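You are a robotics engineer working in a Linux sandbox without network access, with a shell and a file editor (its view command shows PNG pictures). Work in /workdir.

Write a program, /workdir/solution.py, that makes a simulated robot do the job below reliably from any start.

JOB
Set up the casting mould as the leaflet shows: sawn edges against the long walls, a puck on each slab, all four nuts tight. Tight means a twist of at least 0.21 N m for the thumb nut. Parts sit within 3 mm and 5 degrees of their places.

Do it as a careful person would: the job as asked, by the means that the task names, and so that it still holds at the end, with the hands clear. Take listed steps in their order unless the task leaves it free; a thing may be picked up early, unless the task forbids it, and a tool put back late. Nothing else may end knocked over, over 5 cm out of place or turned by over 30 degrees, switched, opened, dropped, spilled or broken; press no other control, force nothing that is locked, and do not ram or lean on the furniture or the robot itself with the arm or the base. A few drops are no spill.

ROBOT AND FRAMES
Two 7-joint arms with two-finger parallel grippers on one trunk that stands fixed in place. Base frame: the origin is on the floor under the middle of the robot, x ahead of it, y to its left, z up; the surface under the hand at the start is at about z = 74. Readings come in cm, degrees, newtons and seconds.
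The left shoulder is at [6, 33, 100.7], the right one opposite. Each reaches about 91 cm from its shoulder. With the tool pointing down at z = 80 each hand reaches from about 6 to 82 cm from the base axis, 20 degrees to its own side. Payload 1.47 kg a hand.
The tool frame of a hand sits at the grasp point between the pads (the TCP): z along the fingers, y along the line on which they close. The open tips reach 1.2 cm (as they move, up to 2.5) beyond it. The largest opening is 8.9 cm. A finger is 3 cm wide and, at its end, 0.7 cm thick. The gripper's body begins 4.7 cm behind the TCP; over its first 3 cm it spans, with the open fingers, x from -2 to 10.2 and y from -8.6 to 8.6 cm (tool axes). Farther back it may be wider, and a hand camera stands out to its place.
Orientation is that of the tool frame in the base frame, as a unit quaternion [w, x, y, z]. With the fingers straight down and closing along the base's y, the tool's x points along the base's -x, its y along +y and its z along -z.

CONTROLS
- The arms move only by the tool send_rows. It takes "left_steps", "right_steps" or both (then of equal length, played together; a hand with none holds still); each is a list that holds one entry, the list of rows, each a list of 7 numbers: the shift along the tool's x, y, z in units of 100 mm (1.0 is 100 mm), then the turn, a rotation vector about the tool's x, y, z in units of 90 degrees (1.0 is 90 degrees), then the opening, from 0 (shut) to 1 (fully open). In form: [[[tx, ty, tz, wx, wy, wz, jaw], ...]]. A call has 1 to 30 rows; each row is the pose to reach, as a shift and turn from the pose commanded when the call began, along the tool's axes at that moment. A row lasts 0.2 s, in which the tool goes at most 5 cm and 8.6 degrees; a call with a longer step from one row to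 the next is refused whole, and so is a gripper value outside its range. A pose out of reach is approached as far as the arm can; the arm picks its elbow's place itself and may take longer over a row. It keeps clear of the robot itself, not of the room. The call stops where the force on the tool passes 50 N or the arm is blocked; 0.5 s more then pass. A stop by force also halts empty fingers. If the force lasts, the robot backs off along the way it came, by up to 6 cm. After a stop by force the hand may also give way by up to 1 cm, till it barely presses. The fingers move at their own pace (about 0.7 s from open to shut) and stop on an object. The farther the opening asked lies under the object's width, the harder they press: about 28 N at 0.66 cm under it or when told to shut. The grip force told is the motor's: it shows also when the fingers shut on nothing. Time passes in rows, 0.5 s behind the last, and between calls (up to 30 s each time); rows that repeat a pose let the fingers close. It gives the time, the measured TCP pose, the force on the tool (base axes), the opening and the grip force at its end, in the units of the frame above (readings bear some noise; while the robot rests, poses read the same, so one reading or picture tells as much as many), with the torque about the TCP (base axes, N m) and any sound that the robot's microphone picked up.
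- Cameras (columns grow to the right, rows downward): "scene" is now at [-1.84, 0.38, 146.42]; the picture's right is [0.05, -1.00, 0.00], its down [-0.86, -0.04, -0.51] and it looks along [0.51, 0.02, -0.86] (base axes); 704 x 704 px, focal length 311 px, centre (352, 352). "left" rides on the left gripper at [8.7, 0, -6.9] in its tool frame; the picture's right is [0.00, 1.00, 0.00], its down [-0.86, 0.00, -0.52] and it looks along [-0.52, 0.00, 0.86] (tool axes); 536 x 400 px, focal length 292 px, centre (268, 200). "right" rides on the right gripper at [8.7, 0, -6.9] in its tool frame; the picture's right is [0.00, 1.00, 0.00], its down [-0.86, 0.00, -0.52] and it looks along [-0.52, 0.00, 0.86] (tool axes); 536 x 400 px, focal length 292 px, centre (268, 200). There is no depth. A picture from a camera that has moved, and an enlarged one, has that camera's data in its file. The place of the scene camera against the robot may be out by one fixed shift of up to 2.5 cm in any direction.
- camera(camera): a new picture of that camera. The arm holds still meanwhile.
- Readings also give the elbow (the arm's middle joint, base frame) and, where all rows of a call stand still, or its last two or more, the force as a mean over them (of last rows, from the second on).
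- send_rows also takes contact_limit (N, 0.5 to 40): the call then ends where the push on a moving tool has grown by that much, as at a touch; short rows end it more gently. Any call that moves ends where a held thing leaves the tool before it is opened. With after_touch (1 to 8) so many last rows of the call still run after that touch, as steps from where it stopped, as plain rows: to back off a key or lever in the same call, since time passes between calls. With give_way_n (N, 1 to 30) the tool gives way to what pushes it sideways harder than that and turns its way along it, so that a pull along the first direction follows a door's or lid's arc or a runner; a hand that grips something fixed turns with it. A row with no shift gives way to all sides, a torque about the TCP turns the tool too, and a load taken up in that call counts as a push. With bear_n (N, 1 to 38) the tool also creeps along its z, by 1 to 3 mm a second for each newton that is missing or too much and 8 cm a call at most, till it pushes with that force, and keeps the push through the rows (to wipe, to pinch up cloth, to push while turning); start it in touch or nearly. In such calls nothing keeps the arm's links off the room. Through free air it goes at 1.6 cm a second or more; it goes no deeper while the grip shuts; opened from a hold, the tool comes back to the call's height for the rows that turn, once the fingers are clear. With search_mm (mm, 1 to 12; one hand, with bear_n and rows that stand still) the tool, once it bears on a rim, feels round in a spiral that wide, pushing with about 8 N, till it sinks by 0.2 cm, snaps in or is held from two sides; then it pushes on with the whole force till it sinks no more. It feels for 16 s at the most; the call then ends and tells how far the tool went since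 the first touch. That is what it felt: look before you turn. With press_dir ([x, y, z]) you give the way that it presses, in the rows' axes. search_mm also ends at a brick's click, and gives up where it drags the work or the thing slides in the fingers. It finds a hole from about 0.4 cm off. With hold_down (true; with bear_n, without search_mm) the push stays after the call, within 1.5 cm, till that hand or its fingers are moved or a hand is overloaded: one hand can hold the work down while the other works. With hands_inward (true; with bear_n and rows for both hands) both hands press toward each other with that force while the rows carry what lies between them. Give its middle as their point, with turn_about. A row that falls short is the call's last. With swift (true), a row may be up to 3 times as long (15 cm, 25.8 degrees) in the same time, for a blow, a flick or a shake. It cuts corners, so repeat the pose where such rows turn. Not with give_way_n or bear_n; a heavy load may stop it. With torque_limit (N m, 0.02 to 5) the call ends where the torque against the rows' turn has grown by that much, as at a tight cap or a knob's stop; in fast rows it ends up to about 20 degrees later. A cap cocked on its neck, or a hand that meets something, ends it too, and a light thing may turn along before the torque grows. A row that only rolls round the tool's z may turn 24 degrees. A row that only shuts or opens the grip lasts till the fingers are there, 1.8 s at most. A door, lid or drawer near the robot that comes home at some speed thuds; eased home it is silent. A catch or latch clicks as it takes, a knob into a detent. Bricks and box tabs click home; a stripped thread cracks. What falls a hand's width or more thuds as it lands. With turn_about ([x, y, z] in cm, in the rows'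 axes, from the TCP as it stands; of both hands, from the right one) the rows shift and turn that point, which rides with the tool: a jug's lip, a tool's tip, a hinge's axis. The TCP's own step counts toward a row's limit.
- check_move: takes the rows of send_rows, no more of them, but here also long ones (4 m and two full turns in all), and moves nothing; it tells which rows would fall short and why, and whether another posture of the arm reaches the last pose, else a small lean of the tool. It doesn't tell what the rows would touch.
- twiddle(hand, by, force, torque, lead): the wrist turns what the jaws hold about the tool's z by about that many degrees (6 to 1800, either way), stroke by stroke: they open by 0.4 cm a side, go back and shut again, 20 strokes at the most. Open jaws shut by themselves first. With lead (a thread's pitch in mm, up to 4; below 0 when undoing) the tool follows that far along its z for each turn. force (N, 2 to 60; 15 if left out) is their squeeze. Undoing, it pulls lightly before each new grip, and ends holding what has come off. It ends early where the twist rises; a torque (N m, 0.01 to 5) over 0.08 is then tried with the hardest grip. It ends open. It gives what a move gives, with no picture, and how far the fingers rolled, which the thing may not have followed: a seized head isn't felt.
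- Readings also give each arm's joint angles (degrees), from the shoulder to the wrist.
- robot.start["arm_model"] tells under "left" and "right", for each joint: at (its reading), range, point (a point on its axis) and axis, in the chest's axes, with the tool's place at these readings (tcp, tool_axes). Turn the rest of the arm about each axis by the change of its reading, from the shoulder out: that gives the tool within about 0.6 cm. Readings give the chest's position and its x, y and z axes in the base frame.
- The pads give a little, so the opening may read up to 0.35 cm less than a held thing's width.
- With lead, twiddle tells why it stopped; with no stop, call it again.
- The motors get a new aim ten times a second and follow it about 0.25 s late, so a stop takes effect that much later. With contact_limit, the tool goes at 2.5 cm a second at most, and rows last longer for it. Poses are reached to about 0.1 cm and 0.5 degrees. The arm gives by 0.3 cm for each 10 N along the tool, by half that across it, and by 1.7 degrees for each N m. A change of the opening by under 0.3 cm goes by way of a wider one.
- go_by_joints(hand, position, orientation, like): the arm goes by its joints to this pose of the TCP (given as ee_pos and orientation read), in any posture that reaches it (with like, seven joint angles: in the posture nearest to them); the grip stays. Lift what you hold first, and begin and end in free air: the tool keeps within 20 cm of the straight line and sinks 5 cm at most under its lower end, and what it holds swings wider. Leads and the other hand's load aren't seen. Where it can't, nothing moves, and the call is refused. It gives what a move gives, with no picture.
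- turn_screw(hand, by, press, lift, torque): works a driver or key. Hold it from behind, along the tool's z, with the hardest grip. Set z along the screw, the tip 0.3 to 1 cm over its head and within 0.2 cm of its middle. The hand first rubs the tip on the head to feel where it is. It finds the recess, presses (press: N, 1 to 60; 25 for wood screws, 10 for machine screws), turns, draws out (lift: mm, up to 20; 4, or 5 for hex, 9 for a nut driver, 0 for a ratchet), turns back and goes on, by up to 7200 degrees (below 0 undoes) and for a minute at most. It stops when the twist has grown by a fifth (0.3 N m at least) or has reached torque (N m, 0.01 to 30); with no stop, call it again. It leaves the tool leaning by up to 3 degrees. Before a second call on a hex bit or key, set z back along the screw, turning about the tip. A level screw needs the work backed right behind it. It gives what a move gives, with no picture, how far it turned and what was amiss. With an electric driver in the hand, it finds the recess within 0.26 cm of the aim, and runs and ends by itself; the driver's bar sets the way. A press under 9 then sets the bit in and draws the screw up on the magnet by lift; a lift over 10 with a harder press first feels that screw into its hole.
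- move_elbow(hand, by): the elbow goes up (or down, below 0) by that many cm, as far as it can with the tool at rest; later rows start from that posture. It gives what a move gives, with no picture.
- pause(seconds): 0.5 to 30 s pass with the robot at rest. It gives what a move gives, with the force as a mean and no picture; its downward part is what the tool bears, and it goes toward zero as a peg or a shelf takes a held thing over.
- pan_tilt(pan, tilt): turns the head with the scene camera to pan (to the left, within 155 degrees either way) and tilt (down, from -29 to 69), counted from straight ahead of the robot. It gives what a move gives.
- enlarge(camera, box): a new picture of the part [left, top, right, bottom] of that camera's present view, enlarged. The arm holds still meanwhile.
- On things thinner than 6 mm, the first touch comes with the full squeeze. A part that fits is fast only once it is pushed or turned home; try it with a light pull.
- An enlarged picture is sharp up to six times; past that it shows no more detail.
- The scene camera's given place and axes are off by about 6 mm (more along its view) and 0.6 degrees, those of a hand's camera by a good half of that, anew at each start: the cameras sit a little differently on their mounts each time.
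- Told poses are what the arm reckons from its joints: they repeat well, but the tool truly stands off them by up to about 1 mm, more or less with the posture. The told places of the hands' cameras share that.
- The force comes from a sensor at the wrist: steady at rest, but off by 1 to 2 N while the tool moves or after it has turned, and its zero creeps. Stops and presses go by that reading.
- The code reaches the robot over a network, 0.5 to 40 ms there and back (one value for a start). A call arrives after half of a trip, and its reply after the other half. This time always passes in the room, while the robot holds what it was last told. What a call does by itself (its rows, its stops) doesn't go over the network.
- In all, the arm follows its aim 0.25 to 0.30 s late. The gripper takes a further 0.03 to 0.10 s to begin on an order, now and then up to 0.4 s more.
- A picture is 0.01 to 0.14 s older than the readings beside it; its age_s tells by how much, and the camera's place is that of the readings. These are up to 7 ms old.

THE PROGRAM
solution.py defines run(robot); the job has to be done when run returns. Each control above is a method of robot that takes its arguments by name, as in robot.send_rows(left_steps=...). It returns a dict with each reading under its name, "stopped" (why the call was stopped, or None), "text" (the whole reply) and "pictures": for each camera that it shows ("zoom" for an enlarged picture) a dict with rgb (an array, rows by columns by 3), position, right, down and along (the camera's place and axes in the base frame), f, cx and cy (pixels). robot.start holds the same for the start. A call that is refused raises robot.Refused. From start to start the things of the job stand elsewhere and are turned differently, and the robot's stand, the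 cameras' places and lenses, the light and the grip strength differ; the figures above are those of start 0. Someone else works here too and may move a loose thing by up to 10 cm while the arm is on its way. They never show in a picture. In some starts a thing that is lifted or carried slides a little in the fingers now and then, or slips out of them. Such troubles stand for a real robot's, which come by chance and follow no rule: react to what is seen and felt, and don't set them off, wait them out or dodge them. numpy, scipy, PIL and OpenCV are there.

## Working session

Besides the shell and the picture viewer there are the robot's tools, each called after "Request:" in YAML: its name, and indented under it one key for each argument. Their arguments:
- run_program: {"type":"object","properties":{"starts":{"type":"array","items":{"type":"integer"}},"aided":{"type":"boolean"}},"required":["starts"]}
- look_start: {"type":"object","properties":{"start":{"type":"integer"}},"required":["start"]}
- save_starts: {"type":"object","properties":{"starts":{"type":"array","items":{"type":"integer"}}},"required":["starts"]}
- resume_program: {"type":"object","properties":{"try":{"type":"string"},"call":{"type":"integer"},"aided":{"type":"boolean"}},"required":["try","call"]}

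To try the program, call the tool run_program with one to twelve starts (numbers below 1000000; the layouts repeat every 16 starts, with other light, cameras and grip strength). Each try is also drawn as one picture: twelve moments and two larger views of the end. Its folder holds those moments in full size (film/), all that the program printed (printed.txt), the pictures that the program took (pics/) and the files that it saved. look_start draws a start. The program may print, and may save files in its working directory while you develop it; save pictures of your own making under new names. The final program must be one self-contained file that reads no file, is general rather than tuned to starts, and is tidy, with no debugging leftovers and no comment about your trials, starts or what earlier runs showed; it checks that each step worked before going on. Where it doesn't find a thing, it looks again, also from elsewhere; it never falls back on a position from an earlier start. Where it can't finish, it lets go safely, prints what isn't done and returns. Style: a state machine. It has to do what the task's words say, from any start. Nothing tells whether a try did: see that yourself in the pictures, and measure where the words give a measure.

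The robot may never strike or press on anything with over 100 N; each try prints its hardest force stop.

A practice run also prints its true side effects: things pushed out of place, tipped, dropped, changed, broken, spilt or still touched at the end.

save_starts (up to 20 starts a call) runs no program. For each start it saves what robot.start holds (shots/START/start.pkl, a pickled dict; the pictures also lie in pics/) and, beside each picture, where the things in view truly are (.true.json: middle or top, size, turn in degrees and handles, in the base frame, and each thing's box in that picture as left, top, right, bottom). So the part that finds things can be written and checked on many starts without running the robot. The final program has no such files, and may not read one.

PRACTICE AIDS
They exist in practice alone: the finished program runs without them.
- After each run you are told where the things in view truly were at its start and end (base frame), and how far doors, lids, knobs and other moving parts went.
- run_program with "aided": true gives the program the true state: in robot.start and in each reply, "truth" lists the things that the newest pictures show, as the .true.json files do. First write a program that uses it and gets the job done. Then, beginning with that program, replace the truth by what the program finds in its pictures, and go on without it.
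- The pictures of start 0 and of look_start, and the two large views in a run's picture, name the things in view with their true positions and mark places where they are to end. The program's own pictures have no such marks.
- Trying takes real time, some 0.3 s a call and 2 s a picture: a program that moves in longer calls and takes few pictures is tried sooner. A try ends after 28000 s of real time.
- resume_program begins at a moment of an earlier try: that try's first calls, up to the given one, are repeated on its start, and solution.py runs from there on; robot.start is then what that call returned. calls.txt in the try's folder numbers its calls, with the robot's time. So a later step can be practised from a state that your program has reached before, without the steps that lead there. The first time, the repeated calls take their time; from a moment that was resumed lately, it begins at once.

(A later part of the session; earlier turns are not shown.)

```bash
cd /workdir; for s in 0 1 13; do echo == $s; grep -v "  >" runs/013_start$s/trace.txt | grep -v "^#[0-9]* [0-9]*s     " | cut -c1-150; done
```

```text
== 0
#0 0s STATE begin  wall 0 cpu 1
#7 10s STATE survey  wall 14 cpu 1
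#51 84s   track base plate 1 v [2, 9, 10, 15, 16] 0.95 d [ 0.    0.    0.    0.    0.   -0.01]
#51 84s plate [50.99 -2.95 77.1   0.   -0.01  0.  ] leaf [66.67 -2.65 74.    0.    0.   -3.25]
#51 84s STATE choose  wall 156 cpu 28
#51 84s STATE approach far long wall wall 156 cpu 28 l:-0/0>-90/0 s0 $0.2
#54 113s   track long wall 1 v [18] 0.88 d [ 0.02 -0.02  0.02  0.01  0.16  0.11]
#54 113s STATE pick far long wall wall 175 cpu 28
#58 121s STATE deliver far long wall wall 188 cpu 28
#58 121s STATE fit_in far long wall wall 188 cpu 28
#60 126s   track base plate 1 v [19] 0.93 d [ 0.08  0.03  0.    0.    0.   -0.04]
#60 126s   track long wall 1 v [19] 0.95 d [ 0.03 -0.01 -0.05 -0.07  0.01 -0.12]
#70 146s   track base plate 1 v [20] 0.85 d [0.   0.02 0.   0.   0.   0.15]
#70 146s   track long wall 1 v [20] 0.97 d [ 0.01  0.03  0.03  0.11 -0.01  0.03]
#70 146s STATE choose far long wall wall 239 cpu 28
#70 146s STATE approach near long wall wall 239 cpu 28 l:142/5>-90/0 s0 $0.2
#74 154s   track long wall 1 v [21] 0.98 d [ 0.08 -0.01 -0.03 -0.13 -0.36  0.13]
#74 154s STATE pick near long wall wall 251 cpu 29
#78 161s STATE deliver near long wall wall 268 cpu 29
#78 161s STATE fit_in near long wall wall 268 cpu 29
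#81 171s   track base plate 2 v [22] 0.87 d [ 0.03  0.    0.    0.   -0.   -0.02]
#81 171s   track long wall 1 v [22] 0.95 d [-0.    0.02 -0.09  0.04  0.65  0.04]
#82 171s REFUSED go_by_joints was refused: it found no way there; nothing moved
#86 178s   track long wall 1 v [22, 23] 0.91 d [-0.02  0.01 -0.07  0.95  0.68  0.01]
#95 196s   track base plate 2 v [24] 0.89 d [ 0.02 -0.01  0.    0.   -0.   -0.  ]
#95 196s   track long wall 1 v [24] 0.92 d [-0.01  0.01  0.03  0.12  0.01  0.01]
#95 196s STATE choose near long wall wall 360 cpu 29
#95 196s STATE approach left short wall wall 361 cpu 29 r:-112/8>-0/0 s0 $0.2
#102 209s   track short wall 1 v [25] 0.87 d [0.01 0.07 0.04 0.9  1.39 0.33]
#102 209s STATE pick left short wall wall 376 cpu 29
#106 216s STATE deliver left short wall wall 387 cpu 30
#106 216s STATE fit_in left short wall wall 387 cpu 30
#108 222s   track base plate 3 v [26] 0.80 d [-0.1   0.    0.   -0.    0.   -0.01]
#111 227s   track short wall 1 v [26, 27] 0.73 d [ 0.06  0.01  0.32 -0.53 -0.57  0.01]
#120 244s   track base plate 3 v [28] 0.97 d [-0.    0.02 -0.    0.   -0.   -0.04]
#120 244s   track short wall 1 v [28] 0.67 d [ 0.02  0.01  0.01 -0.    0.03 -0.05]
#120 244s STATE choose left short wall wall 470 cpu 30
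#120 244s STATE approach middle short wall wall 470 cpu 30 r:0/0>-180/0 s0 $0.2
#127 256s   track short wall 1 v [29] 0.85 d [ 0.04  0.06  0.    0.   -0.   -0.08]
#127 256s STATE pick middle short wall wall 492 cpu 31
#131 264s STATE deliver middle short wall wall 506 cpu 31
#131 264s STATE fit_in middle short wall wall 506 cpu 31
#134 272s   track base plate 4 v [30] 0.81 d [ 0.09 -0.01  0.   -0.   -0.   -0.03]
#137 277s   track short wall 1 v [30, 31] 0.60 d [ 0.03 -0.05 -0.03  0.86 -0.31  0.05]
#146 294s   track base plate 4 v [32] 0.85 d [ 0.02  0.02  0.   -0.   -0.    0.14]
#146 294s   track short wall 1 v [32] 0.69 d [ 0.02  0.08  0.   -0.   -0.02  0.05]
#146 294s STATE choose middle short wall wall 576 cpu 32
#146 294s STATE approach right short wall wall 587 cpu 42 r:9/0>A65/90 s-4 $3.3 l:A-115/0>0/0 s0 $0.2
#154 319s   track short wall 1 v [33] 0.96 d [-0.04 -0.05 -0.01  0.   -0.01  0.08]
#154 319s STATE pick right short wall wall 615 cpu 42
#158 326s STATE deliver right short wall wall 624 cpu 42
#158 326s STATE hand_over right short wall wall 624 cpu 42
#159 329s PRINT Trouble: stopped in row 13 (right hand): the held thing left the tool; the commanded pose is now the measured one
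#159 329s STATE put_back right short wall wall 629 cpu 42
== 1
#0 0s STATE begin  wall 0 cpu 1
#7 10s STATE survey  wall 14 cpu 1
#53 83s   track base plate 1 v [2, 9, 10, 15, 16] 0.93 d [ 0.   -0.    0.   -0.    0.    0.01]
#53 83s plate [76.01  7.03 77.13 -0.    0.    0.04] leaf [90.47  6.01 74.    0.    0.    1.48]
#53 83s STATE choose  wall 149 cpu 22
#53 83s STATE approach far long wall wall 150 cpu 22 l:0/15>-90/15 s0 $1.0
#56 107s   track long wall 1 v [18] 0.97 d [-0.02 -0.03 -0.01  0.01 -0.02 -0.02]
#56 107s STATE pick far long wall wall 168 cpu 22
#60 114s STATE deliver far long wall wall 180 cpu 22
#60 114s STATE set_down far long wall wall 180 cpu 22
#62 120s   track long wall 1 v [19] 0.92 d [ 0.03 -0.   -0.01 -0.01 -0.21  0.08]
#69 133s   track long wall 1 v [20] 0.97 d [ 0.01  0.01 -0.02 -0.11 -0.   -0.11]
#72 139s STATE fit_in_with_both_hands far long wall wall 222 cpu 23
#83 162s   track base plate 1 v [21, 22] 0.88 d [-0.05  0.01  0.   -0.    0.    0.08]
#83 162s   track long wall 1 v [21, 22] 0.86 d [ 0.2  -0.01  0.16  0.07  0.42  0.53]
#93 182s   track base plate 1 v [23, 24] 0.79 d [ 0.02  0.    0.    0.    0.   -0.11]
#93 182s   track long wall 1 v [23] 0.82 d [ 0.01  0.02 -0.   -0.05 -0.03 -0.35]
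#93 182s STATE choose far long wall wall 318 cpu 23
#93 182s STATE approach near long wall wall 318 cpu 23 l:0/0>90/0 s0 $0.3
#100 192s   track long wall 1 v [25] 0.86 d [-0.06  0.    0.02  0.    0.13 -0.03]
#100 192s STATE pick near long wall wall 334 cpu 23
#104 200s STATE deliver near long wall wall 350 cpu 23
#104 200s STATE fit_in near long wall wall 350 cpu 23
#106 205s   track base plate 2 v [26] 0.78 d [ 0.05  0.02  0.    0.   -0.    0.07]
#106 205s   track long wall 1 v [26] 0.93 d [-0.02  0.01  0.    0.01  0.16 -0.18]
#115 224s   track base plate 2 v [27] 0.69 d [-0.01  0.02 -0.    0.    0.    0.02]
#115 224s   track long wall 1 v [27] 0.96 d [-0.01  0.03 -0.02  0.1   0.01 -0.12]
#115 224s STATE choose near long wall wall 391 cpu 24
#115 224s STATE approach left short wall wall 397 cpu 30 r:-10/0>80/0 s0 $0.5 l:-100/15>0/15 s-0 $0.5
#121 242s   track short wall 1 v [28] 0.85 d [0.   0.03 0.01 0.   0.01 0.  ]
#121 242s STATE pick left short wall wall 426 cpu 30
#125 249s STATE deliver left short wall wall 444 cpu 30
#125 249s STATE set_down left short wall wall 444 cpu 30
#127 254s   track short wall 1 v [29] 0.82 d [-0.03  0.    0.01  0.08  0.    0.04]
#134 265s   track short wall 1 v [30] 0.92 d [-0.05  0.05  0.01 -0.   -0.   -0.27]
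#134 265s STATE choose left short wall wall 486 cpu 30
#134 265s STATE approach left short wall wall 486 cpu 30 l:-100/15>0/15 s-0 $0.3
#140 276s   track short wall 1 v [31] 0.90 d [ 0.01  0.01 -0.   -0.    0.    0.15]
#140 276s STATE pick left short wall wall 505 cpu 30
#144 283s STATE deliver left short wall wall 520 cpu 30
#144 283s STATE fit_in left short wall wall 520 cpu 30
#146 289s   track base plate 3 v [32] 0.86 d [-0.01 -0.05 -0.    0.   -0.   -0.18]
#149 293s   track short wall 1 v [32, 33] 0.72 d [-0.01  0.03 -0.05  1.05 -0.45  0.19]
#158 311s   track base plate 3 v [34] 0.83 d [ 0.05 -0.03  0.   -0.   -0.    0.04]
#158 311s   track short wall 1 v [34] 0.72 d [ 0.02 -0.05  0.   -0.    0.    0.04]
#158 311s STATE choose left short wall wall 578 cpu 31
#158 311s STATE approach middle short wall wall 578 cpu 31 r:0/28>0/28 s-3 $1.4
#165 324s   track short wall 1 v [35] 0.89 d [-0.06  0.02 -0.    0.   -0.   -0.11]
#165 324s STATE pick middle short wall wall 595 cpu 31
#169 331s STATE deliver middle short wall wall 607 cpu 31
#169 331s STATE fit_in middle short wall wall 607 cpu 31
#171 336s   track base plate 4 v [36] 0.93 d [-0.03  0.02  0.   -0.   -0.   -0.05]
#171 336s   track short wall 1 v [36] 0.73 d [ 0.11  0.    0.01  0.02 -0.7  -0.09]
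#180 353s   track base plate 4 v [37] 0.86 d [-0.02 -0.03  0.   -0.   -0.    0.09]
#180 353s   track short wall 1 v [37] 0.77 d [-2.05  0.    0.   -0.   -0.   -0.17]
#180 353s PRINT Trouble: the middle short wall is not seen in its place
#180 353s STATE put_back middle short wall wall 642 cpu 32
== 13
#0 0s STATE begin  wall 0 cpu 1
#7 10s STATE survey  wall 16 cpu 1
#53 85s   track base plate 1 v [2, 9, 10, 15, 16] 0.93 d [ 0.    0.    0.   -0.    0.    0.01]
#53 85s plate [65.97 11.99 77.12  0.   -0.01  0.05] leaf [81.13 15.07 74.    0.    0.   -1.59]
#53 85s STATE choose  wall 170 cpu 32
#53 85s STATE approach far long wall wall 171 cpu 32 l:0/15>-90/15 s0 $0.8
#56 119s   track long wall 1 v [18] 0.97 d [-0.02 -0.02 -0.    0.    0.05  0.04]
#56 119s STATE pick far long wall wall 189 cpu 32
#60 126s STATE deliver far long wall wall 205 cpu 32
#60 126s STATE fit_in far long wall wall 205 cpu 32
#62 131s   track base plate 1 v [19] 0.87 d [ 0.02  0.02  0.   -0.    0.   -0.  ]
#62 131s   track long wall 1 v [19] 0.73 d [-0.08 -0.   -0.02  0.01  0.49 -0.01]
#65 136s   track long wall 1 v [19, 20] 0.59 d [-0.03  0.03 -0.02 -0.46  1.21 -0.54]
#71 144s   track base plate 1 v [21] 0.89 d [-0.03 -0.01  0.    0.    0.   -0.14]
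#76 154s   track long wall 1 v [21, 22] 0.49 d [-1.26 -0.01 -0.27  0.71 -1.01  0.43]
#76 154s PRINT Trouble: the long wall is not seen in the hand as it should be
#76 154s STATE put_back far long wall wall 263 cpu 33
```

```bash
cd /workdir && cat src/40_vision.py; cat dev/fits.py; cat dev/st.py
```

```text
# ---------------------------------------------------------------------------
# Pictures, and fitting shapes to their edges
# ---------------------------------------------------------------------------

COARSE = 8


def ramp(value, low, high):
    return np.clip((value - low) / (high - low), 0, 1)


def colour_mask(rgb, colour):
    """How well each pixel fits a colour of the kit, from 0 to 1."""
    r, g, b = np.moveaxis(np.log(rgb + 6), -1, 0)
    ruddy, warm = r - g, g - b
    if colour == "blue":
        return ramp(b - r, 0.15, 0.4)
    if colour == "red":
        return ramp(ruddy - 0.15 * warm, 0.25, 0.45)
    if colour == "scarlet":
        return ramp(ruddy - 0.6 * warm, 0.62, 0.78)
    if colour == "yellow":
        return ramp(warm, 0.38, 0.6) * ramp(ruddy, 0.55, 0.43)
    level, grey = g - np.percentile(g[::4, ::4], 60), ramp(np.abs(r - b), 0.3, 0.12)
    if colour == "white":
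        return grey * ramp(level, -0.15, 0.2)
    if colour == "steel":
        return grey * ramp(level, -0.75, -0.45)
    if colour == "black":
        return ramp(level, -0.4, -1.1)
    return np.maximum(grey * ramp(level, -0.1, -0.35), ramp(level, -0.8, -1.3) * ramp(np.abs(r - b - 0.2), 0.6, 0.45))


class Camera:
    """What has been learnt about a camera: how it sits on its mount, and its colour cast."""

    def __init__(self, name):
        self.name, self.mount, self.balance = name, np.zeros(6), np.ones(3, np.float32)
        self.mount_spread = np.array([2.0] * 3 + [0.8] * 3 if name == "scene" else [0.4] * 3 + [0.5] * 3)
        self.jitter = np.array([0.03] * 3 + [0.02] * 3 if name == "scene" else [0.06] * 3 + [0.08] * 3)


class View:
    """One picture, with the robot's parts that may hide things in it."""

    def __init__(self, picture, camera, blockers):
        axes = np.column_stack([picture[k] for k in ("right", "down", "along")])
        self.told = pose(Rotation.from_matrix(axes).as_matrix(), picture["position"])
        self.f, self.centre = picture["f"], np.array([picture["cx"], picture["cy"]]) - 0.5
        self.raw = np.asarray(picture["rgb"])
        self.rgb = cv2.GaussianBlur(self.raw.astype(np.float32), (0, 0), 0.6)
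        self.size = np.array(self.rgb.shape[1::-1])
        self.camera, self.blockers, self.masks = camera, blockers, {}
        self.own, self.jitter = np.zeros(6), camera.jitter

    @property
    def T(self):
        return self.told @ from_vector(self.camera.mount) @ from_vector(self.own)

    def twin(self):
        """The same picture, with a pose that can be fitted without changing this one."""
        twin = copy.copy(self)
        twin.own = self.own.copy()
        return twin

    def project(self, points):
        q = apply(inv(self.T), points)
        return self.centre + self.f * q[..., :2] / np.maximum(q[..., 2:], 1e-3)

    def inside(self, pixels, margin=0):
        return np.all((pixels >= margin) & (pixels <= self.size - 1 - margin), -1)

    def shows(self, points, solids=None):
        """Which points lie in the picture with nothing in front of them."""
        eye = self.T[:3, 3]
        seen = self.inside(self.project(points), 2)
        if seen.any():
            solids = Solids.joined([self.blockers] + ([solids] if solids else []))
            spots = points[seen]
            middle = spots.mean(0)
            towards = solids.T[:, :3, 3] - middle
            way = eye - middle
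            off = np.linalg.norm(towards - np.clip(towards @ way / (way @ way), 0, 1)[:, None] * way, axis=1)
            spread = np.linalg.norm(spots - middle, axis=1).max()
            solids = solids.subset(off < spread + np.linalg.norm(solids.half, axis=1))
            rays = unit(eye - spots)
            seen[seen] = np.isinf(solids.first_hit(spots + 0.12 * rays, eye - 0.5 * rays))
        return seen

    def unblocked(self):
        """A coarse image of where the robot is not in the way."""
        u, v = np.meshgrid(*(np.arange(0, n + COARSE, COARSE) for n in self.size))
        rays = unit(np.c_[(np.c_[u.ravel(), v.ravel()] - self.centre) / self.f, np.ones(u.size)])
        hits = [self.blockers.first_hit(apply(self.T, 1.5 * r), apply(self.T, 120 * r)) for r in np.array_split(rays, 8)]
        return cv2.erode(np.isinf(np.concatenate(hits)).reshape(u.shape).astype(np.float32), np.ones((3, 3)))

    def open_at(self, pixels):
        return self.inside(pixels) & (self.sample(self.unblocked, pixels / COARSE) > 0.5)

    @staticmethod
    def sample(image, pixels):
        count = pixels.size // 2
        grid = np.zeros((count // 256 + 1, 256, 2), np.float32)
        grid.reshape(-1, 2)[:count] = np.clip(pixels.reshape(-1, 2), -9, 9999)
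        values = cv2.remap(image, grid, None, cv2.INTER_LINEAR, borderMode=cv2.BORDER_REPLICATE)
        return values.reshape(-1, *image.shape[2:])[:count].reshape(pixels.shape[:-1] + image.shape[2:])

    def mask(self, colour):
        if colour not in self.masks:
            self.masks[colour] = colour_mask(self.rgb * self.camera.balance, colour).astype(np.float32)
        return self.masks[colour]


class Outline:
    """The edge points of a body that a view shows."""

    def __init__(self, view, body, scenery, by_colour=False):
        shape, R = body.shape, body.T[:3, :3]
        sight = apply(inv(body.T), view.T[:3, 3]) - shape.point
        scale = view.f / np.linalg.norm(sight, axis=1)
        sight = unit(sight)
        facing = np.einsum("nfk,nk->nf", shape.normals, sight)
        front = facing > 0
        barrel, rounded = ~shape.normals.any((1, 2)), shape.radius > 0.17
        flank = unit(np.cross(shape.tangent, sight))
        outward = np.where(barrel[:, None], flank * np.sign(shape.radius)[:, None], shape.normals.sum(1))
        flank *= np.sign(np.sum(flank * outward, 1, keepdims=True) + 1e-9)
        rim = barrel | (front[:, 0] != front[:, 1])
        points = shape.point + np.where(rim[:, None], flank, unit(outward)) * np.abs(shape.radius)[:, None]
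        breadth = np.where(front, facing * shape.extents * scale[:, None], 99).min(1)
        if by_colour:
            shown = (facing > 0.1) & shape.tinted
            mirroring = (shown & (facing < 0.35) & (facing * shape.extents > 0.3)).any(1) & (shape.colour == "blue")
            keep = ((shown[:, 0] != shown[:, 1]) & ~mirroring) | (barrel & shape.tinted[:, 0])
            beyond = np.where(shown[:, :1], shape.normals[:, 1], shape.normals[:, 0])
            outward = np.where(barrel[:, None], outward, beyond)
        else:
            keep = (rim | (front.all(1) & ~rounded)) & ((breadth > 3) | (rim & (breadth < 0.5)))
        keep &= np.abs(np.sum(shape.tangent * sight, 1)) < 0.97
        self.whole = np.sum(shape.length[keep])
        keep[keep] = view.shows(apply(body.T, points[keep]), Solids.joined([scenery, body.solids().grown(-0.06)]))
        self.view, self.body, self.points, self.scale = view, body, points[keep], scale[keep]
        self.index, self.length = np.flatnonzero(keep), shape.length[keep]
        world = apply(body.T, self.points)
        self.pixels = view.project(world)
        along = (view.project(world + 0.01 * shape.tangent[keep] @ R.T) - self.pixels) / 0.01
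        self.along = unit(along)
        self.normal = self.along[:, ::-1] * [1, -1]
        away = view.project(world + 0.01 * outward[keep] @ R.T) - self.pixels
        self.normal *= np.sign(np.sum(away * self.normal, 1, keepdims=True) + 1e-12)
        self.share = np.minimum(np.linalg.norm(along, axis=1) * self.length / 10, np.minimum(1, self.length / 0.6))
        self.by_colour = by_colour
        self.offset, self.found = np.zeros(len(world)), np.zeros(len(world), bool)

    def profiles(self, image, steps):
        line = self.pixels[:, None] + steps[None, :, None] * self.normal[:, None]
        return sum(View.sample(image, line + k * self.along[:, None]) for k in (-1, 0, 1)) / 3

    def search(self, reach):
        """Looks across each edge point, as far as `reach` cm, for the edge in the picture."""
        if not len(self.points):
            return self
        limit = np.maximum(reach * self.scale, 2.0)[:, None]
        steps = np.arange(-np.ceil(limit.max()) - 4, np.ceil(limit.max()) + 4.1, 0.5)
        if self.by_colour:
            line = self.profiles(self.view.mask(self.body.shape.colour), steps)
            slope, least = -ndimage.gaussian_filter1d(line, 2.0, axis=1, order=1), 0.06
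        else:
            line = self.profiles(self.view.rgb, steps)
            change = ndimage.gaussian_filter1d(line, 1.0, axis=1, order=1)
            slope, least = np.sqrt(np.square(change) @ np.float32([0.3, 0.5, 0.2])), 1.5
        before, here, after = slope[:, :-2], slope[:, 1:-1], slope[:, 2:]
        steps = steps[1:-1]
        peak = (here >= before) & (here > after) & (here > least) & (np.abs(steps) <= limit)
        peak &= here > 0.5 * ndimage.maximum_filter1d(here, 13, axis=1)
        merit = peak * np.sqrt(np.clip(here, 0, 10 * least)) * np.exp(-(steps / limit) ** 2)
        rows, best = np.arange(len(merit)), merit.argmax(1)
        a, b, c = before[rows, best], here[rows, best], after[rows, best]
        self.found = merit[rows, best] > 0
        self.offset = steps[best] + 0.5 * np.clip(0.5 * (c - a) / np.maximum(2 * b - a - c, 1e-6), -1, 1)
        return self

    def misfit(self):
        """Pixel distances from the found edges, the points, and how the distances grow as they move."""
        camera = self.view.T
        world = apply(self.body.T, self.points)
        q = apply(inv(camera), world)
        slant = q[:, :2] / q[:, 2:]
        miss = np.sum((self.view.centre + self.view.f * slant - self.pixels) * self.normal, 1) - self.offset
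        gradient = np.c_[self.normal, -np.sum(self.normal * slant, 1)] * self.view.f / q[:, 2:]
        return miss, world, gradient @ camera[:3, :3].T

    def matched(self, tolerance):
        """Length of the outline that lies within `tolerance` cm (or a pixel) of an edge in the picture."""
        return np.sum(self.length[self.found & (np.abs(self.offset) < np.maximum(1.0, tolerance * self.scale))])


class Freedom:
    """How far some bodies may be off together: three shifts and three turns in the axes of a frame."""

    def __init__(self, bodies, spread, frame=None):
        self.bodies = bodies if isinstance(bodies, list) else [bodies]
        self.frame = shift(self.bodies[0].p) if frame is None else frame
        self.spread, self.value = np.array(spread, float), np.zeros(6)
        self.doubt = self.spread

    def motion(self):
        return self.frame @ from_vector(self.value) @ inv(self.frame)


def lever(gradient, points, origin, axes):
    return np.c_[gradient @ axes, np.radians(np.cross(points - origin, gradient) @ axes)]


ROUGH = ((1.2, True), (0.7, True), (0.35, True))
FINE = ((0.2, False), (0.1, False), (0.06, False))


def fit(views, freedoms, scenery, stages, fixed=(), jitter=True, mounts=()):
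    """Moves bodies and cameras, within their freedom, till the edges lie on those in the pictures.

    `scenery` lists the bodies that may hide edges; `fixed` bodies are matched but stay.
    """
    bodies = list(dict.fromkeys([b for f in freedoms for b in f.bodies] + list(fixed)))
    origin = {b: b.T for b in bodies}
    shaky = list(views) if jitter else []
    blocks = ([(f, f.value, f.spread) for f in freedoms] + [(v, v.own, v.jitter) for v in shaky]
              + [(c, c.mount, c.mount_spread) for c in mounts])
    column = {owner: 6 * k for k, (owner, _, _) in enumerate(blocks)}
    prior = 1 / np.concatenate([spread for _, _, spread in blocks]) ** 2
    outlines, system = [], np.diag(prior)
    for reach, by_colour in stages:
        outlines = []
        for body in bodies:
            others = Solids.joined([b.solids() for b in scenery if b is not body])
            outlines += [Outline(v, body, others, by_colour and bool(body.shape.colour)).search(reach) for v in views]
        outlines = [o for o in outlines if o.found.any()]
        for tightness in (1.0, 0.6, 0.35, 0.25):
            system = np.diag(prior)
            pull = -prior * np.concatenate([value for _, value, _ in blocks])
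            for o in outlines:
                miss, points, gradient = o.misfit()
                noise = np.hypot(0.6, 0.04 * o.scale) if by_colour else np.hypot(0.25, 0.01 * o.scale)
                tolerance = np.maximum(tightness * reach * o.scale, 1.5 * noise)
                weight = o.found * o.share / noise ** 2 / (1 + (miss / tolerance) ** 2) ** 2
                owners = [f for f in freedoms if o.body in f.bodies]
                levers = [lever(gradient, points, apply(f.frame, f.value[:3]), f.frame[:3, :3]) for f in owners]
                eye = o.view.T
                for owner in (o.view, o.view.camera):
                    if owner in column:
                        owners.append(owner)
                        levers.append(-lever(gradient, points, eye[:3, 3], eye[:3, :3]))
                if owners:
                    J, at = np.hstack(levers), np.concatenate([column[w] + np.arange(6) for w in owners])
                    system[np.ix_(at, at)] += J.T @ (J * weight[:, None])
                    pull[at] -= J.T @ (weight * miss)
            for (_, value, _), step in zip(blocks, np.linalg.solve(system, pull).reshape(-1, 6)):
                value += step
            for body in bodies:
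                body.T = origin[body]
                for f in freedoms:
                    if body in f.bodies:
                        body.T = f.motion() @ body.T
    for f, doubt in zip(freedoms, np.sqrt(np.diag(np.linalg.inv(system))).reshape(-1, 6)):
        f.doubt = doubt
    return outlines


def agreement(views, bodies, scenery):
    """The share of the bodies' edges that the views bear out (0 to 1), and how many outlines' worth they show."""
    others = {body: Solids.joined([b.solids() for b in scenery if b is not body]) for body in bodies}
    shares = []
    for by_colour, tolerance in ((True, 0.15), (False, 0.07)):
        outlines = [Outline(v, b, others[b], by_colour).search(1.5 * tolerance) for v in views for b in bodies]
        shown = sum(o.length.sum() for o in outlines)
        shares.append(sum(o.matched(tolerance) for o in outlines) / (shown + 0.5))
    return np.mean(shares), sum(o.length.sum() / (o.whole + 1e-6) for o in outlines)


def track(views, bodies, spread, frame, scenery, enough=0.8):
    """Fits bodies that move as one, from near by and if need be from further off. Returns their agreement."""
    start, tries = [b.T for b in bodies], []
    for stages in (FINE, ROUGH[1:] + FINE, ((0.8, False), (0.4, False)) + FINE, ((2.0, True),) + ROUGH + FINE):
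        for body, T in zip(bodies, start):
            body.T = T
        fit(views, [Freedom(bodies, spread, frame)], scenery, stages, jitter=False)
        tries.append((agreement(views, bodies, scenery)[0] - 0.02 * bool(tries), [b.T for b in bodies]))
        if tries[-1][0] > enough:
            break
    score, poses = max(tries, key=lambda pair: pair[0])
    for body, T in zip(bodies, poses):
        body.T = T
    return score
# fits.py RUN view[,view..] : draws the recorded fits
_k=__name__;__name__="__main__";exec(open("/workdir/dev/env.py").read());__name__=_k
BYNAME.update({'table':TABLE,'leaflet':LEAFLET})
def records(run,name):
    f=open(glob.glob(f'/workdir/runs/{run}/{name}.pkl')[0],'rb');R=[]
    while True:
        try: R.append(pickle.load(f))
        except Exception: return R
def get_views(run,ns):
    D=records(run,'views');cams={n:Camera(n) for n in ('left','right','scene')};V=[]
    for n in ns:
        d=D[n];T=d['told'];c=cams[d['cam']];c.mount[:]=d['mount'];c.balance[:]=d['balance']
        v=View(dict(rgb=cv2.imdecode(d['png'],1)[...,::-1].copy(),position=T[:3,3],right=T[:3,0],down=T[:3,1],along=T[:3,2],f=d['f'],cx=d['centre'][0]+.5,cy=d['centre'][1]+.5),c,Solids(arrays=d['blockers']));v.tools=d['tools'];v.n=n;V.append(v)
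    return V
mk=lambda L:[Body(BYNAME[n],T) for n,T in L]
if __name__=='__main__':
    ims=[];a=sys.argv[1:];sc=float(os.environ.get('S',1.3))
    for run,ns in zip(a[::2],a[1::2]):
        F=records(run,'fits')
        for v in get_views(run,[int(x) for x in ns.split(',')]):
            outs=[];R=[r for r in F if v.n in r['views']]
            for r in R[-2:]:
                if 'own' in r: v.own[:]=r['own'][r['views'].index(v.n)]
                B=mk(r['bodies']);S=B+mk(r['scenery'])
                outs+=[Outline(v,b,Solids.joined([c.solids() for c in S if c is not b])).search(.08) for b in B]
            im=draw(v,[] if os.environ.get('RAW') else outs,sc*400/v.size[1]);cv2.putText(im,f'{run} {v.n}',(3,14),0,.5,(255,255,0));ims.append(im)
    sheet(ims,min(len(ims),int(os.environ.get('C',2))))
_nm=__name__;__name__='x';exec(open('/workdir/dev/fits.py').read());__name__=_nm
class FakeRobot: start=pickle.load(open('/workdir/shots/0/start.pkl','rb'))
def job_at(run,call=None,state=None):
    d=[d for d in records(run,'states') if (call is None or d['call']==call) and state in (None,d['state'])][0]
    FakeRobot.start.update(d['start']);j=Job(FakeRobot);b=j.bench
    b.plate,b.board,b.leaflet=[Body(s,T) for s,T in zip((BASE_PLATE,KIT_BOARD,LEAFLET),d['fixed'])]
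    b.parts=[Body(BYNAME[n],T) for n,T,_ in d['parts']];g=lambda i:None if i is None else b.parts[i]
    for s,(i,dn) in zip(b.slots,d['slots']): s.body,s.done=g(i),dn
    j.slot=None if d['slot'] is None else b.slots[d['slot']];j.body=g(d['body'])
    for a in j.rig.arms: a.T=a.rest;a.joints=a.kinematics.joints(a.rest)
    return j
def desc(c):
    f=lambda h:f"{'A' if h.site.aloft else ''}{heading(h.tool[:3,0]):.0f}/{angle(h.tool[:3,2],-Z):.0f}"
    return f"{c.arm.name[0]}:{f(c.pick)}>{f(c.put)} s{c.pick.grip[0,3]:.0f} ${c.cost:.1f}"
```

```bash
cd /workdir && export OMP_NUM_THREADS=1; W=230 dev/tr 013_start13 62 76; python3 dev/fits.py 013_start13 19,20 21,22
```

```text
#62 131s > view 19 left
#62 131s track base plate 1 v [19] 0.87 d [0.02 0.02 0 0 0 0 ]
#62 131s track long wall 1 v [19] 0.73 d [-0.08 0 -0.02 0.01 0.49 -0.01]
#63 134s > r go_by_joints {'hand': 'right'} p [71.18 -0.6 93.24] f [4. 0.8 1.3] t [-0.21 0.12 0.58] gap 8.88 0.2
#64 136s > r 6r p [72.04 -0.11 91.35] f [4.3 0.5 0.9] t [-0.14 0.14 0.62] gap 8.88 0.1
#65 136s > view 20 right
#65 136s track long wall 1 v [19, 20] 0.59 d [-0.03 0.03 -0.02 -0.46 1.21 -0.54]
#66 138s > l 9r L5 p [73.36 12.4 87.03] f [0. 0.1 -1.8] t [-0.09 0 0. ] gap 2.41 27.9
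#67 139s > l 4r p [73.38 12.34 86.96] f [0.3 0.2 -2.1] t [-0.1 0.05 -0.01] gap 2.41 27.8
#68 142s > l 17r L2.5 p [73.42 12.36 86.6 ] f [-0.1 0.3 -1.1] t [-0.16 -0.01 0.01] gap 2.41 28.2 stopped in row 9 (left hand): the force on the tool changed by as much as was asked; the commanded pose now lies on the row's line, a
#69 143s > l 2r L15 p [73.43 12.39 87.2 ] f [0. -0.3 -2. ] t [-0.03 0 0. ] gap 2.41 27.6
#70 144s > l 6r p [70.9 12.4 87.62] f [-0.1 -0.3 -2.2] t [-0.03 -0.02 0 ] gap 2.41 28.2
#71 144s > view 21 left
#71 144s track base plate 1 v [21] 0.89 d [-0.03 -0.01 0 0. 0 -0.14]
#72 146s > r 4r p [71.11 -0.53 93.26] f [4.4 0.9 0.7] t [-0.13 0.15 0.63] gap 8.88 0.0
#73 148s > r go_by_joints {'hand': 'right'} p [35.9 -49.01 101.68] f [3. 4.6 0.6] t [-0.69 0.42 -0.1 ] gap 8.88 0.0
#74 153s > r go_by_joints {'hand': 'right'} p [59.17 15.19 93.21] f [4.4 1.4 -0.6] t [-0.08 0.05 -0.37] gap 8.88 0.0
#75 154s > r 6r p [59.18 15.12 91.57] f [4.2 1.3 -0.6] t [-0.06 0.04 -0.35] gap 8.88 0.1
#76 154s > view 22 right
#76 154s track long wall 1 v [21, 22] 0.49 d [-1.26 -0.01 -0.27 0.71 -1.01 0.43]
#76 154s PRINT Trouble: the long wall is not seen in the hand as it should be
#76 154s STATE put_back far long wall wall 263 cpu 33
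```

```bash
cd /workdir && export OMP_NUM_THREADS=1; python3 dev/fits.py 013_start13 19,20,21,22
```

```text
(no output)
```

View /workdir/m.png

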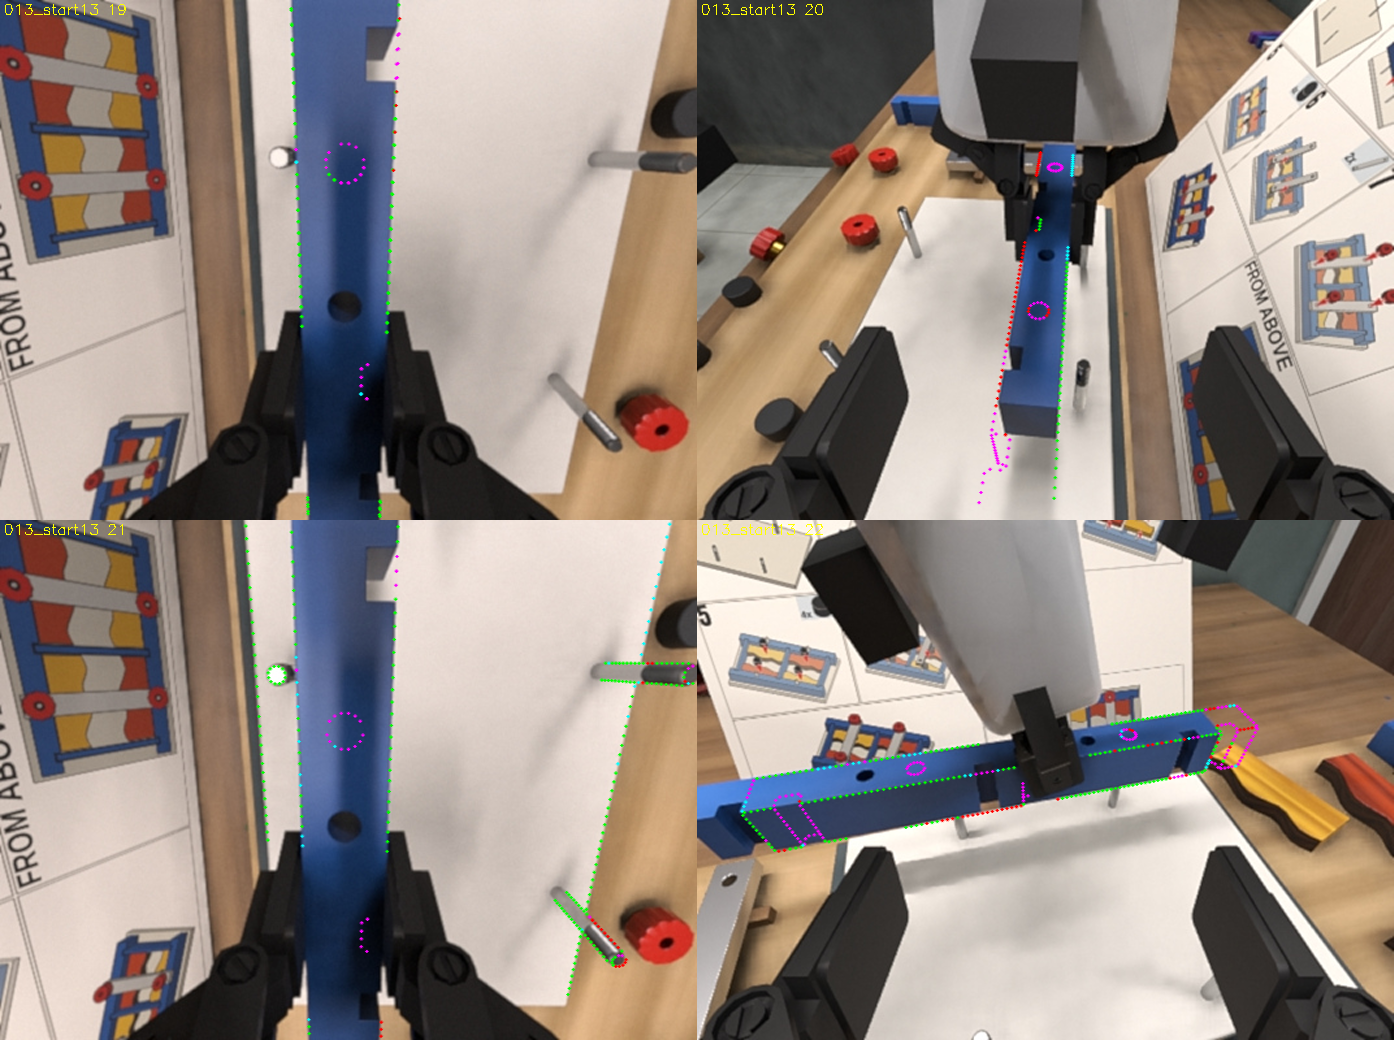

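```bash
cd /workdir && export OMP_NUM_THREADS=1; W=200 dev/tr 013_start13 54 61; W=260 dev/tr 013_start0 153 159; ls runs/013_start13 runs/013_start13/film; python3 dev/fits.py 013_start13 18 013_start0 33 013_start1 36,37
```

```text
#54 117s > l go_by_joints {'hand': 'left'} p [58.32 52.52 91.58] f [-0.5 1.3 1.4] t [-0.22 -0.07 -0.03] gap 8.88 0.0
#55 119s > l 6r p [58.23 52.48 86.03] f [-0.5 1.1 1.4] t [-0.19 -0.08 -0.03] gap 8.88 0.1
#56 119s > view 18 left
#56 119s track long wall 1 v [18] 0.97 d [-0.02 -0.02 0 0 0.05 0.04]
#56 119s STATE pick far long wall wall 189 cpu 32
#57 121s > l 6r p [59.19 52.45 82.68] f [-0.6 1. 1.3] t [-0.18 -0.09 -0.03] gap 4.37 0.2
#58 124s > l 12r L4.0 p [60.04 52.52 79.32] f [0.2 0 -0.1] t [-0.01 0.03 -0.01] gap 4.37 0.0
#59 125s > l 2r p [60.03 52.54 79.36] f [0.3 -0.3 0.2] t [0. -0.31 -0.04] gap 2.41 28.1
#60 126s > l 3r L15 p [60. 52.57 80.83] f [-0.1 0.4 -2.2] t [-0.04 -0.07 -0.02] gap 2.41 27.6
#60 126s STATE deliver far long wall wall 205 cpu 32
#60 126s STATE fit_in far long wall wall 205 cpu 32
#61 131s > l 24r p [70.99 12.36 87.48] f [0.2 -0.1 -2.6] t [-0.07 0.07 -0.01] gap 2.41 27.8
#153 319s > r 6r p [37.84 -49.93 83.97] f [-0.3 0.4 0.6] t [-0.05 0.02 0.02] gap 8.88 0.0
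#154 319s > view 33 right
#154 319s track short wall 1 v [33] 0.96 d [-0.04 -0.05 -0.01 0 -0.01 0.08]
#154 319s STATE pick right short wall wall 615 cpu 42
#155 320s > r 6r p [37.69 -49.99 80.35] f [-0.2 0.4 0.6] t [-0.06 0.02 0.02] gap 4.08 0.1
#156 323s > r 12r L4.0 p [37.82 -50. 76.98] f [0.1 0.5 0 ] t [-0.07 0.02 0 ] gap 4.08 0.0
#157 324s > r 2r p [37.82 -50. 77.01] f [0.3 0.3 0.7] t [-0.03 0.05 -0.01] gap 3.36 28.0
#158 326s > r 3r L15 p [37.74 -49.98 78.47] f [-0.2 -0.5 -0.8] t [0.09 -0.01 -0.01] gap 3.36 28.1
#158 326s STATE deliver right short wall wall 624 cpu 42
#158 326s STATE hand_over right short wall wall 624 cpu 42
#159 329s > r 27r p [36.82 -38.77 84.28] f [1.3 2.4 -1. ] t [-0.1 0.16 0.11] gap 0.0 18.8 stopped in row 13 (right hand): the held thing left the tool; the commanded pose is now the measured one
#159 329s PRINT Trouble: stopped in row 13 (right hand): the held thing left the tool; the commanded pose is now the measured one
#159 329s STATE put_back right short wall wall 629 cpu 42
runs/013_start13:
calls.txt
film
film.png
fits.pkl
pics
printed.txt
solution.py
states.pkl
trace.txt
views.pkl

runs/013_start13/film:
00_0s.png
01_10s.png
02_27s.png
03_40s.png
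04_52s.png
05_63s.png
06_69s.png
07_83s.png
08_117s.png
09_131s.png
10_146s.png
11_154s.png
```

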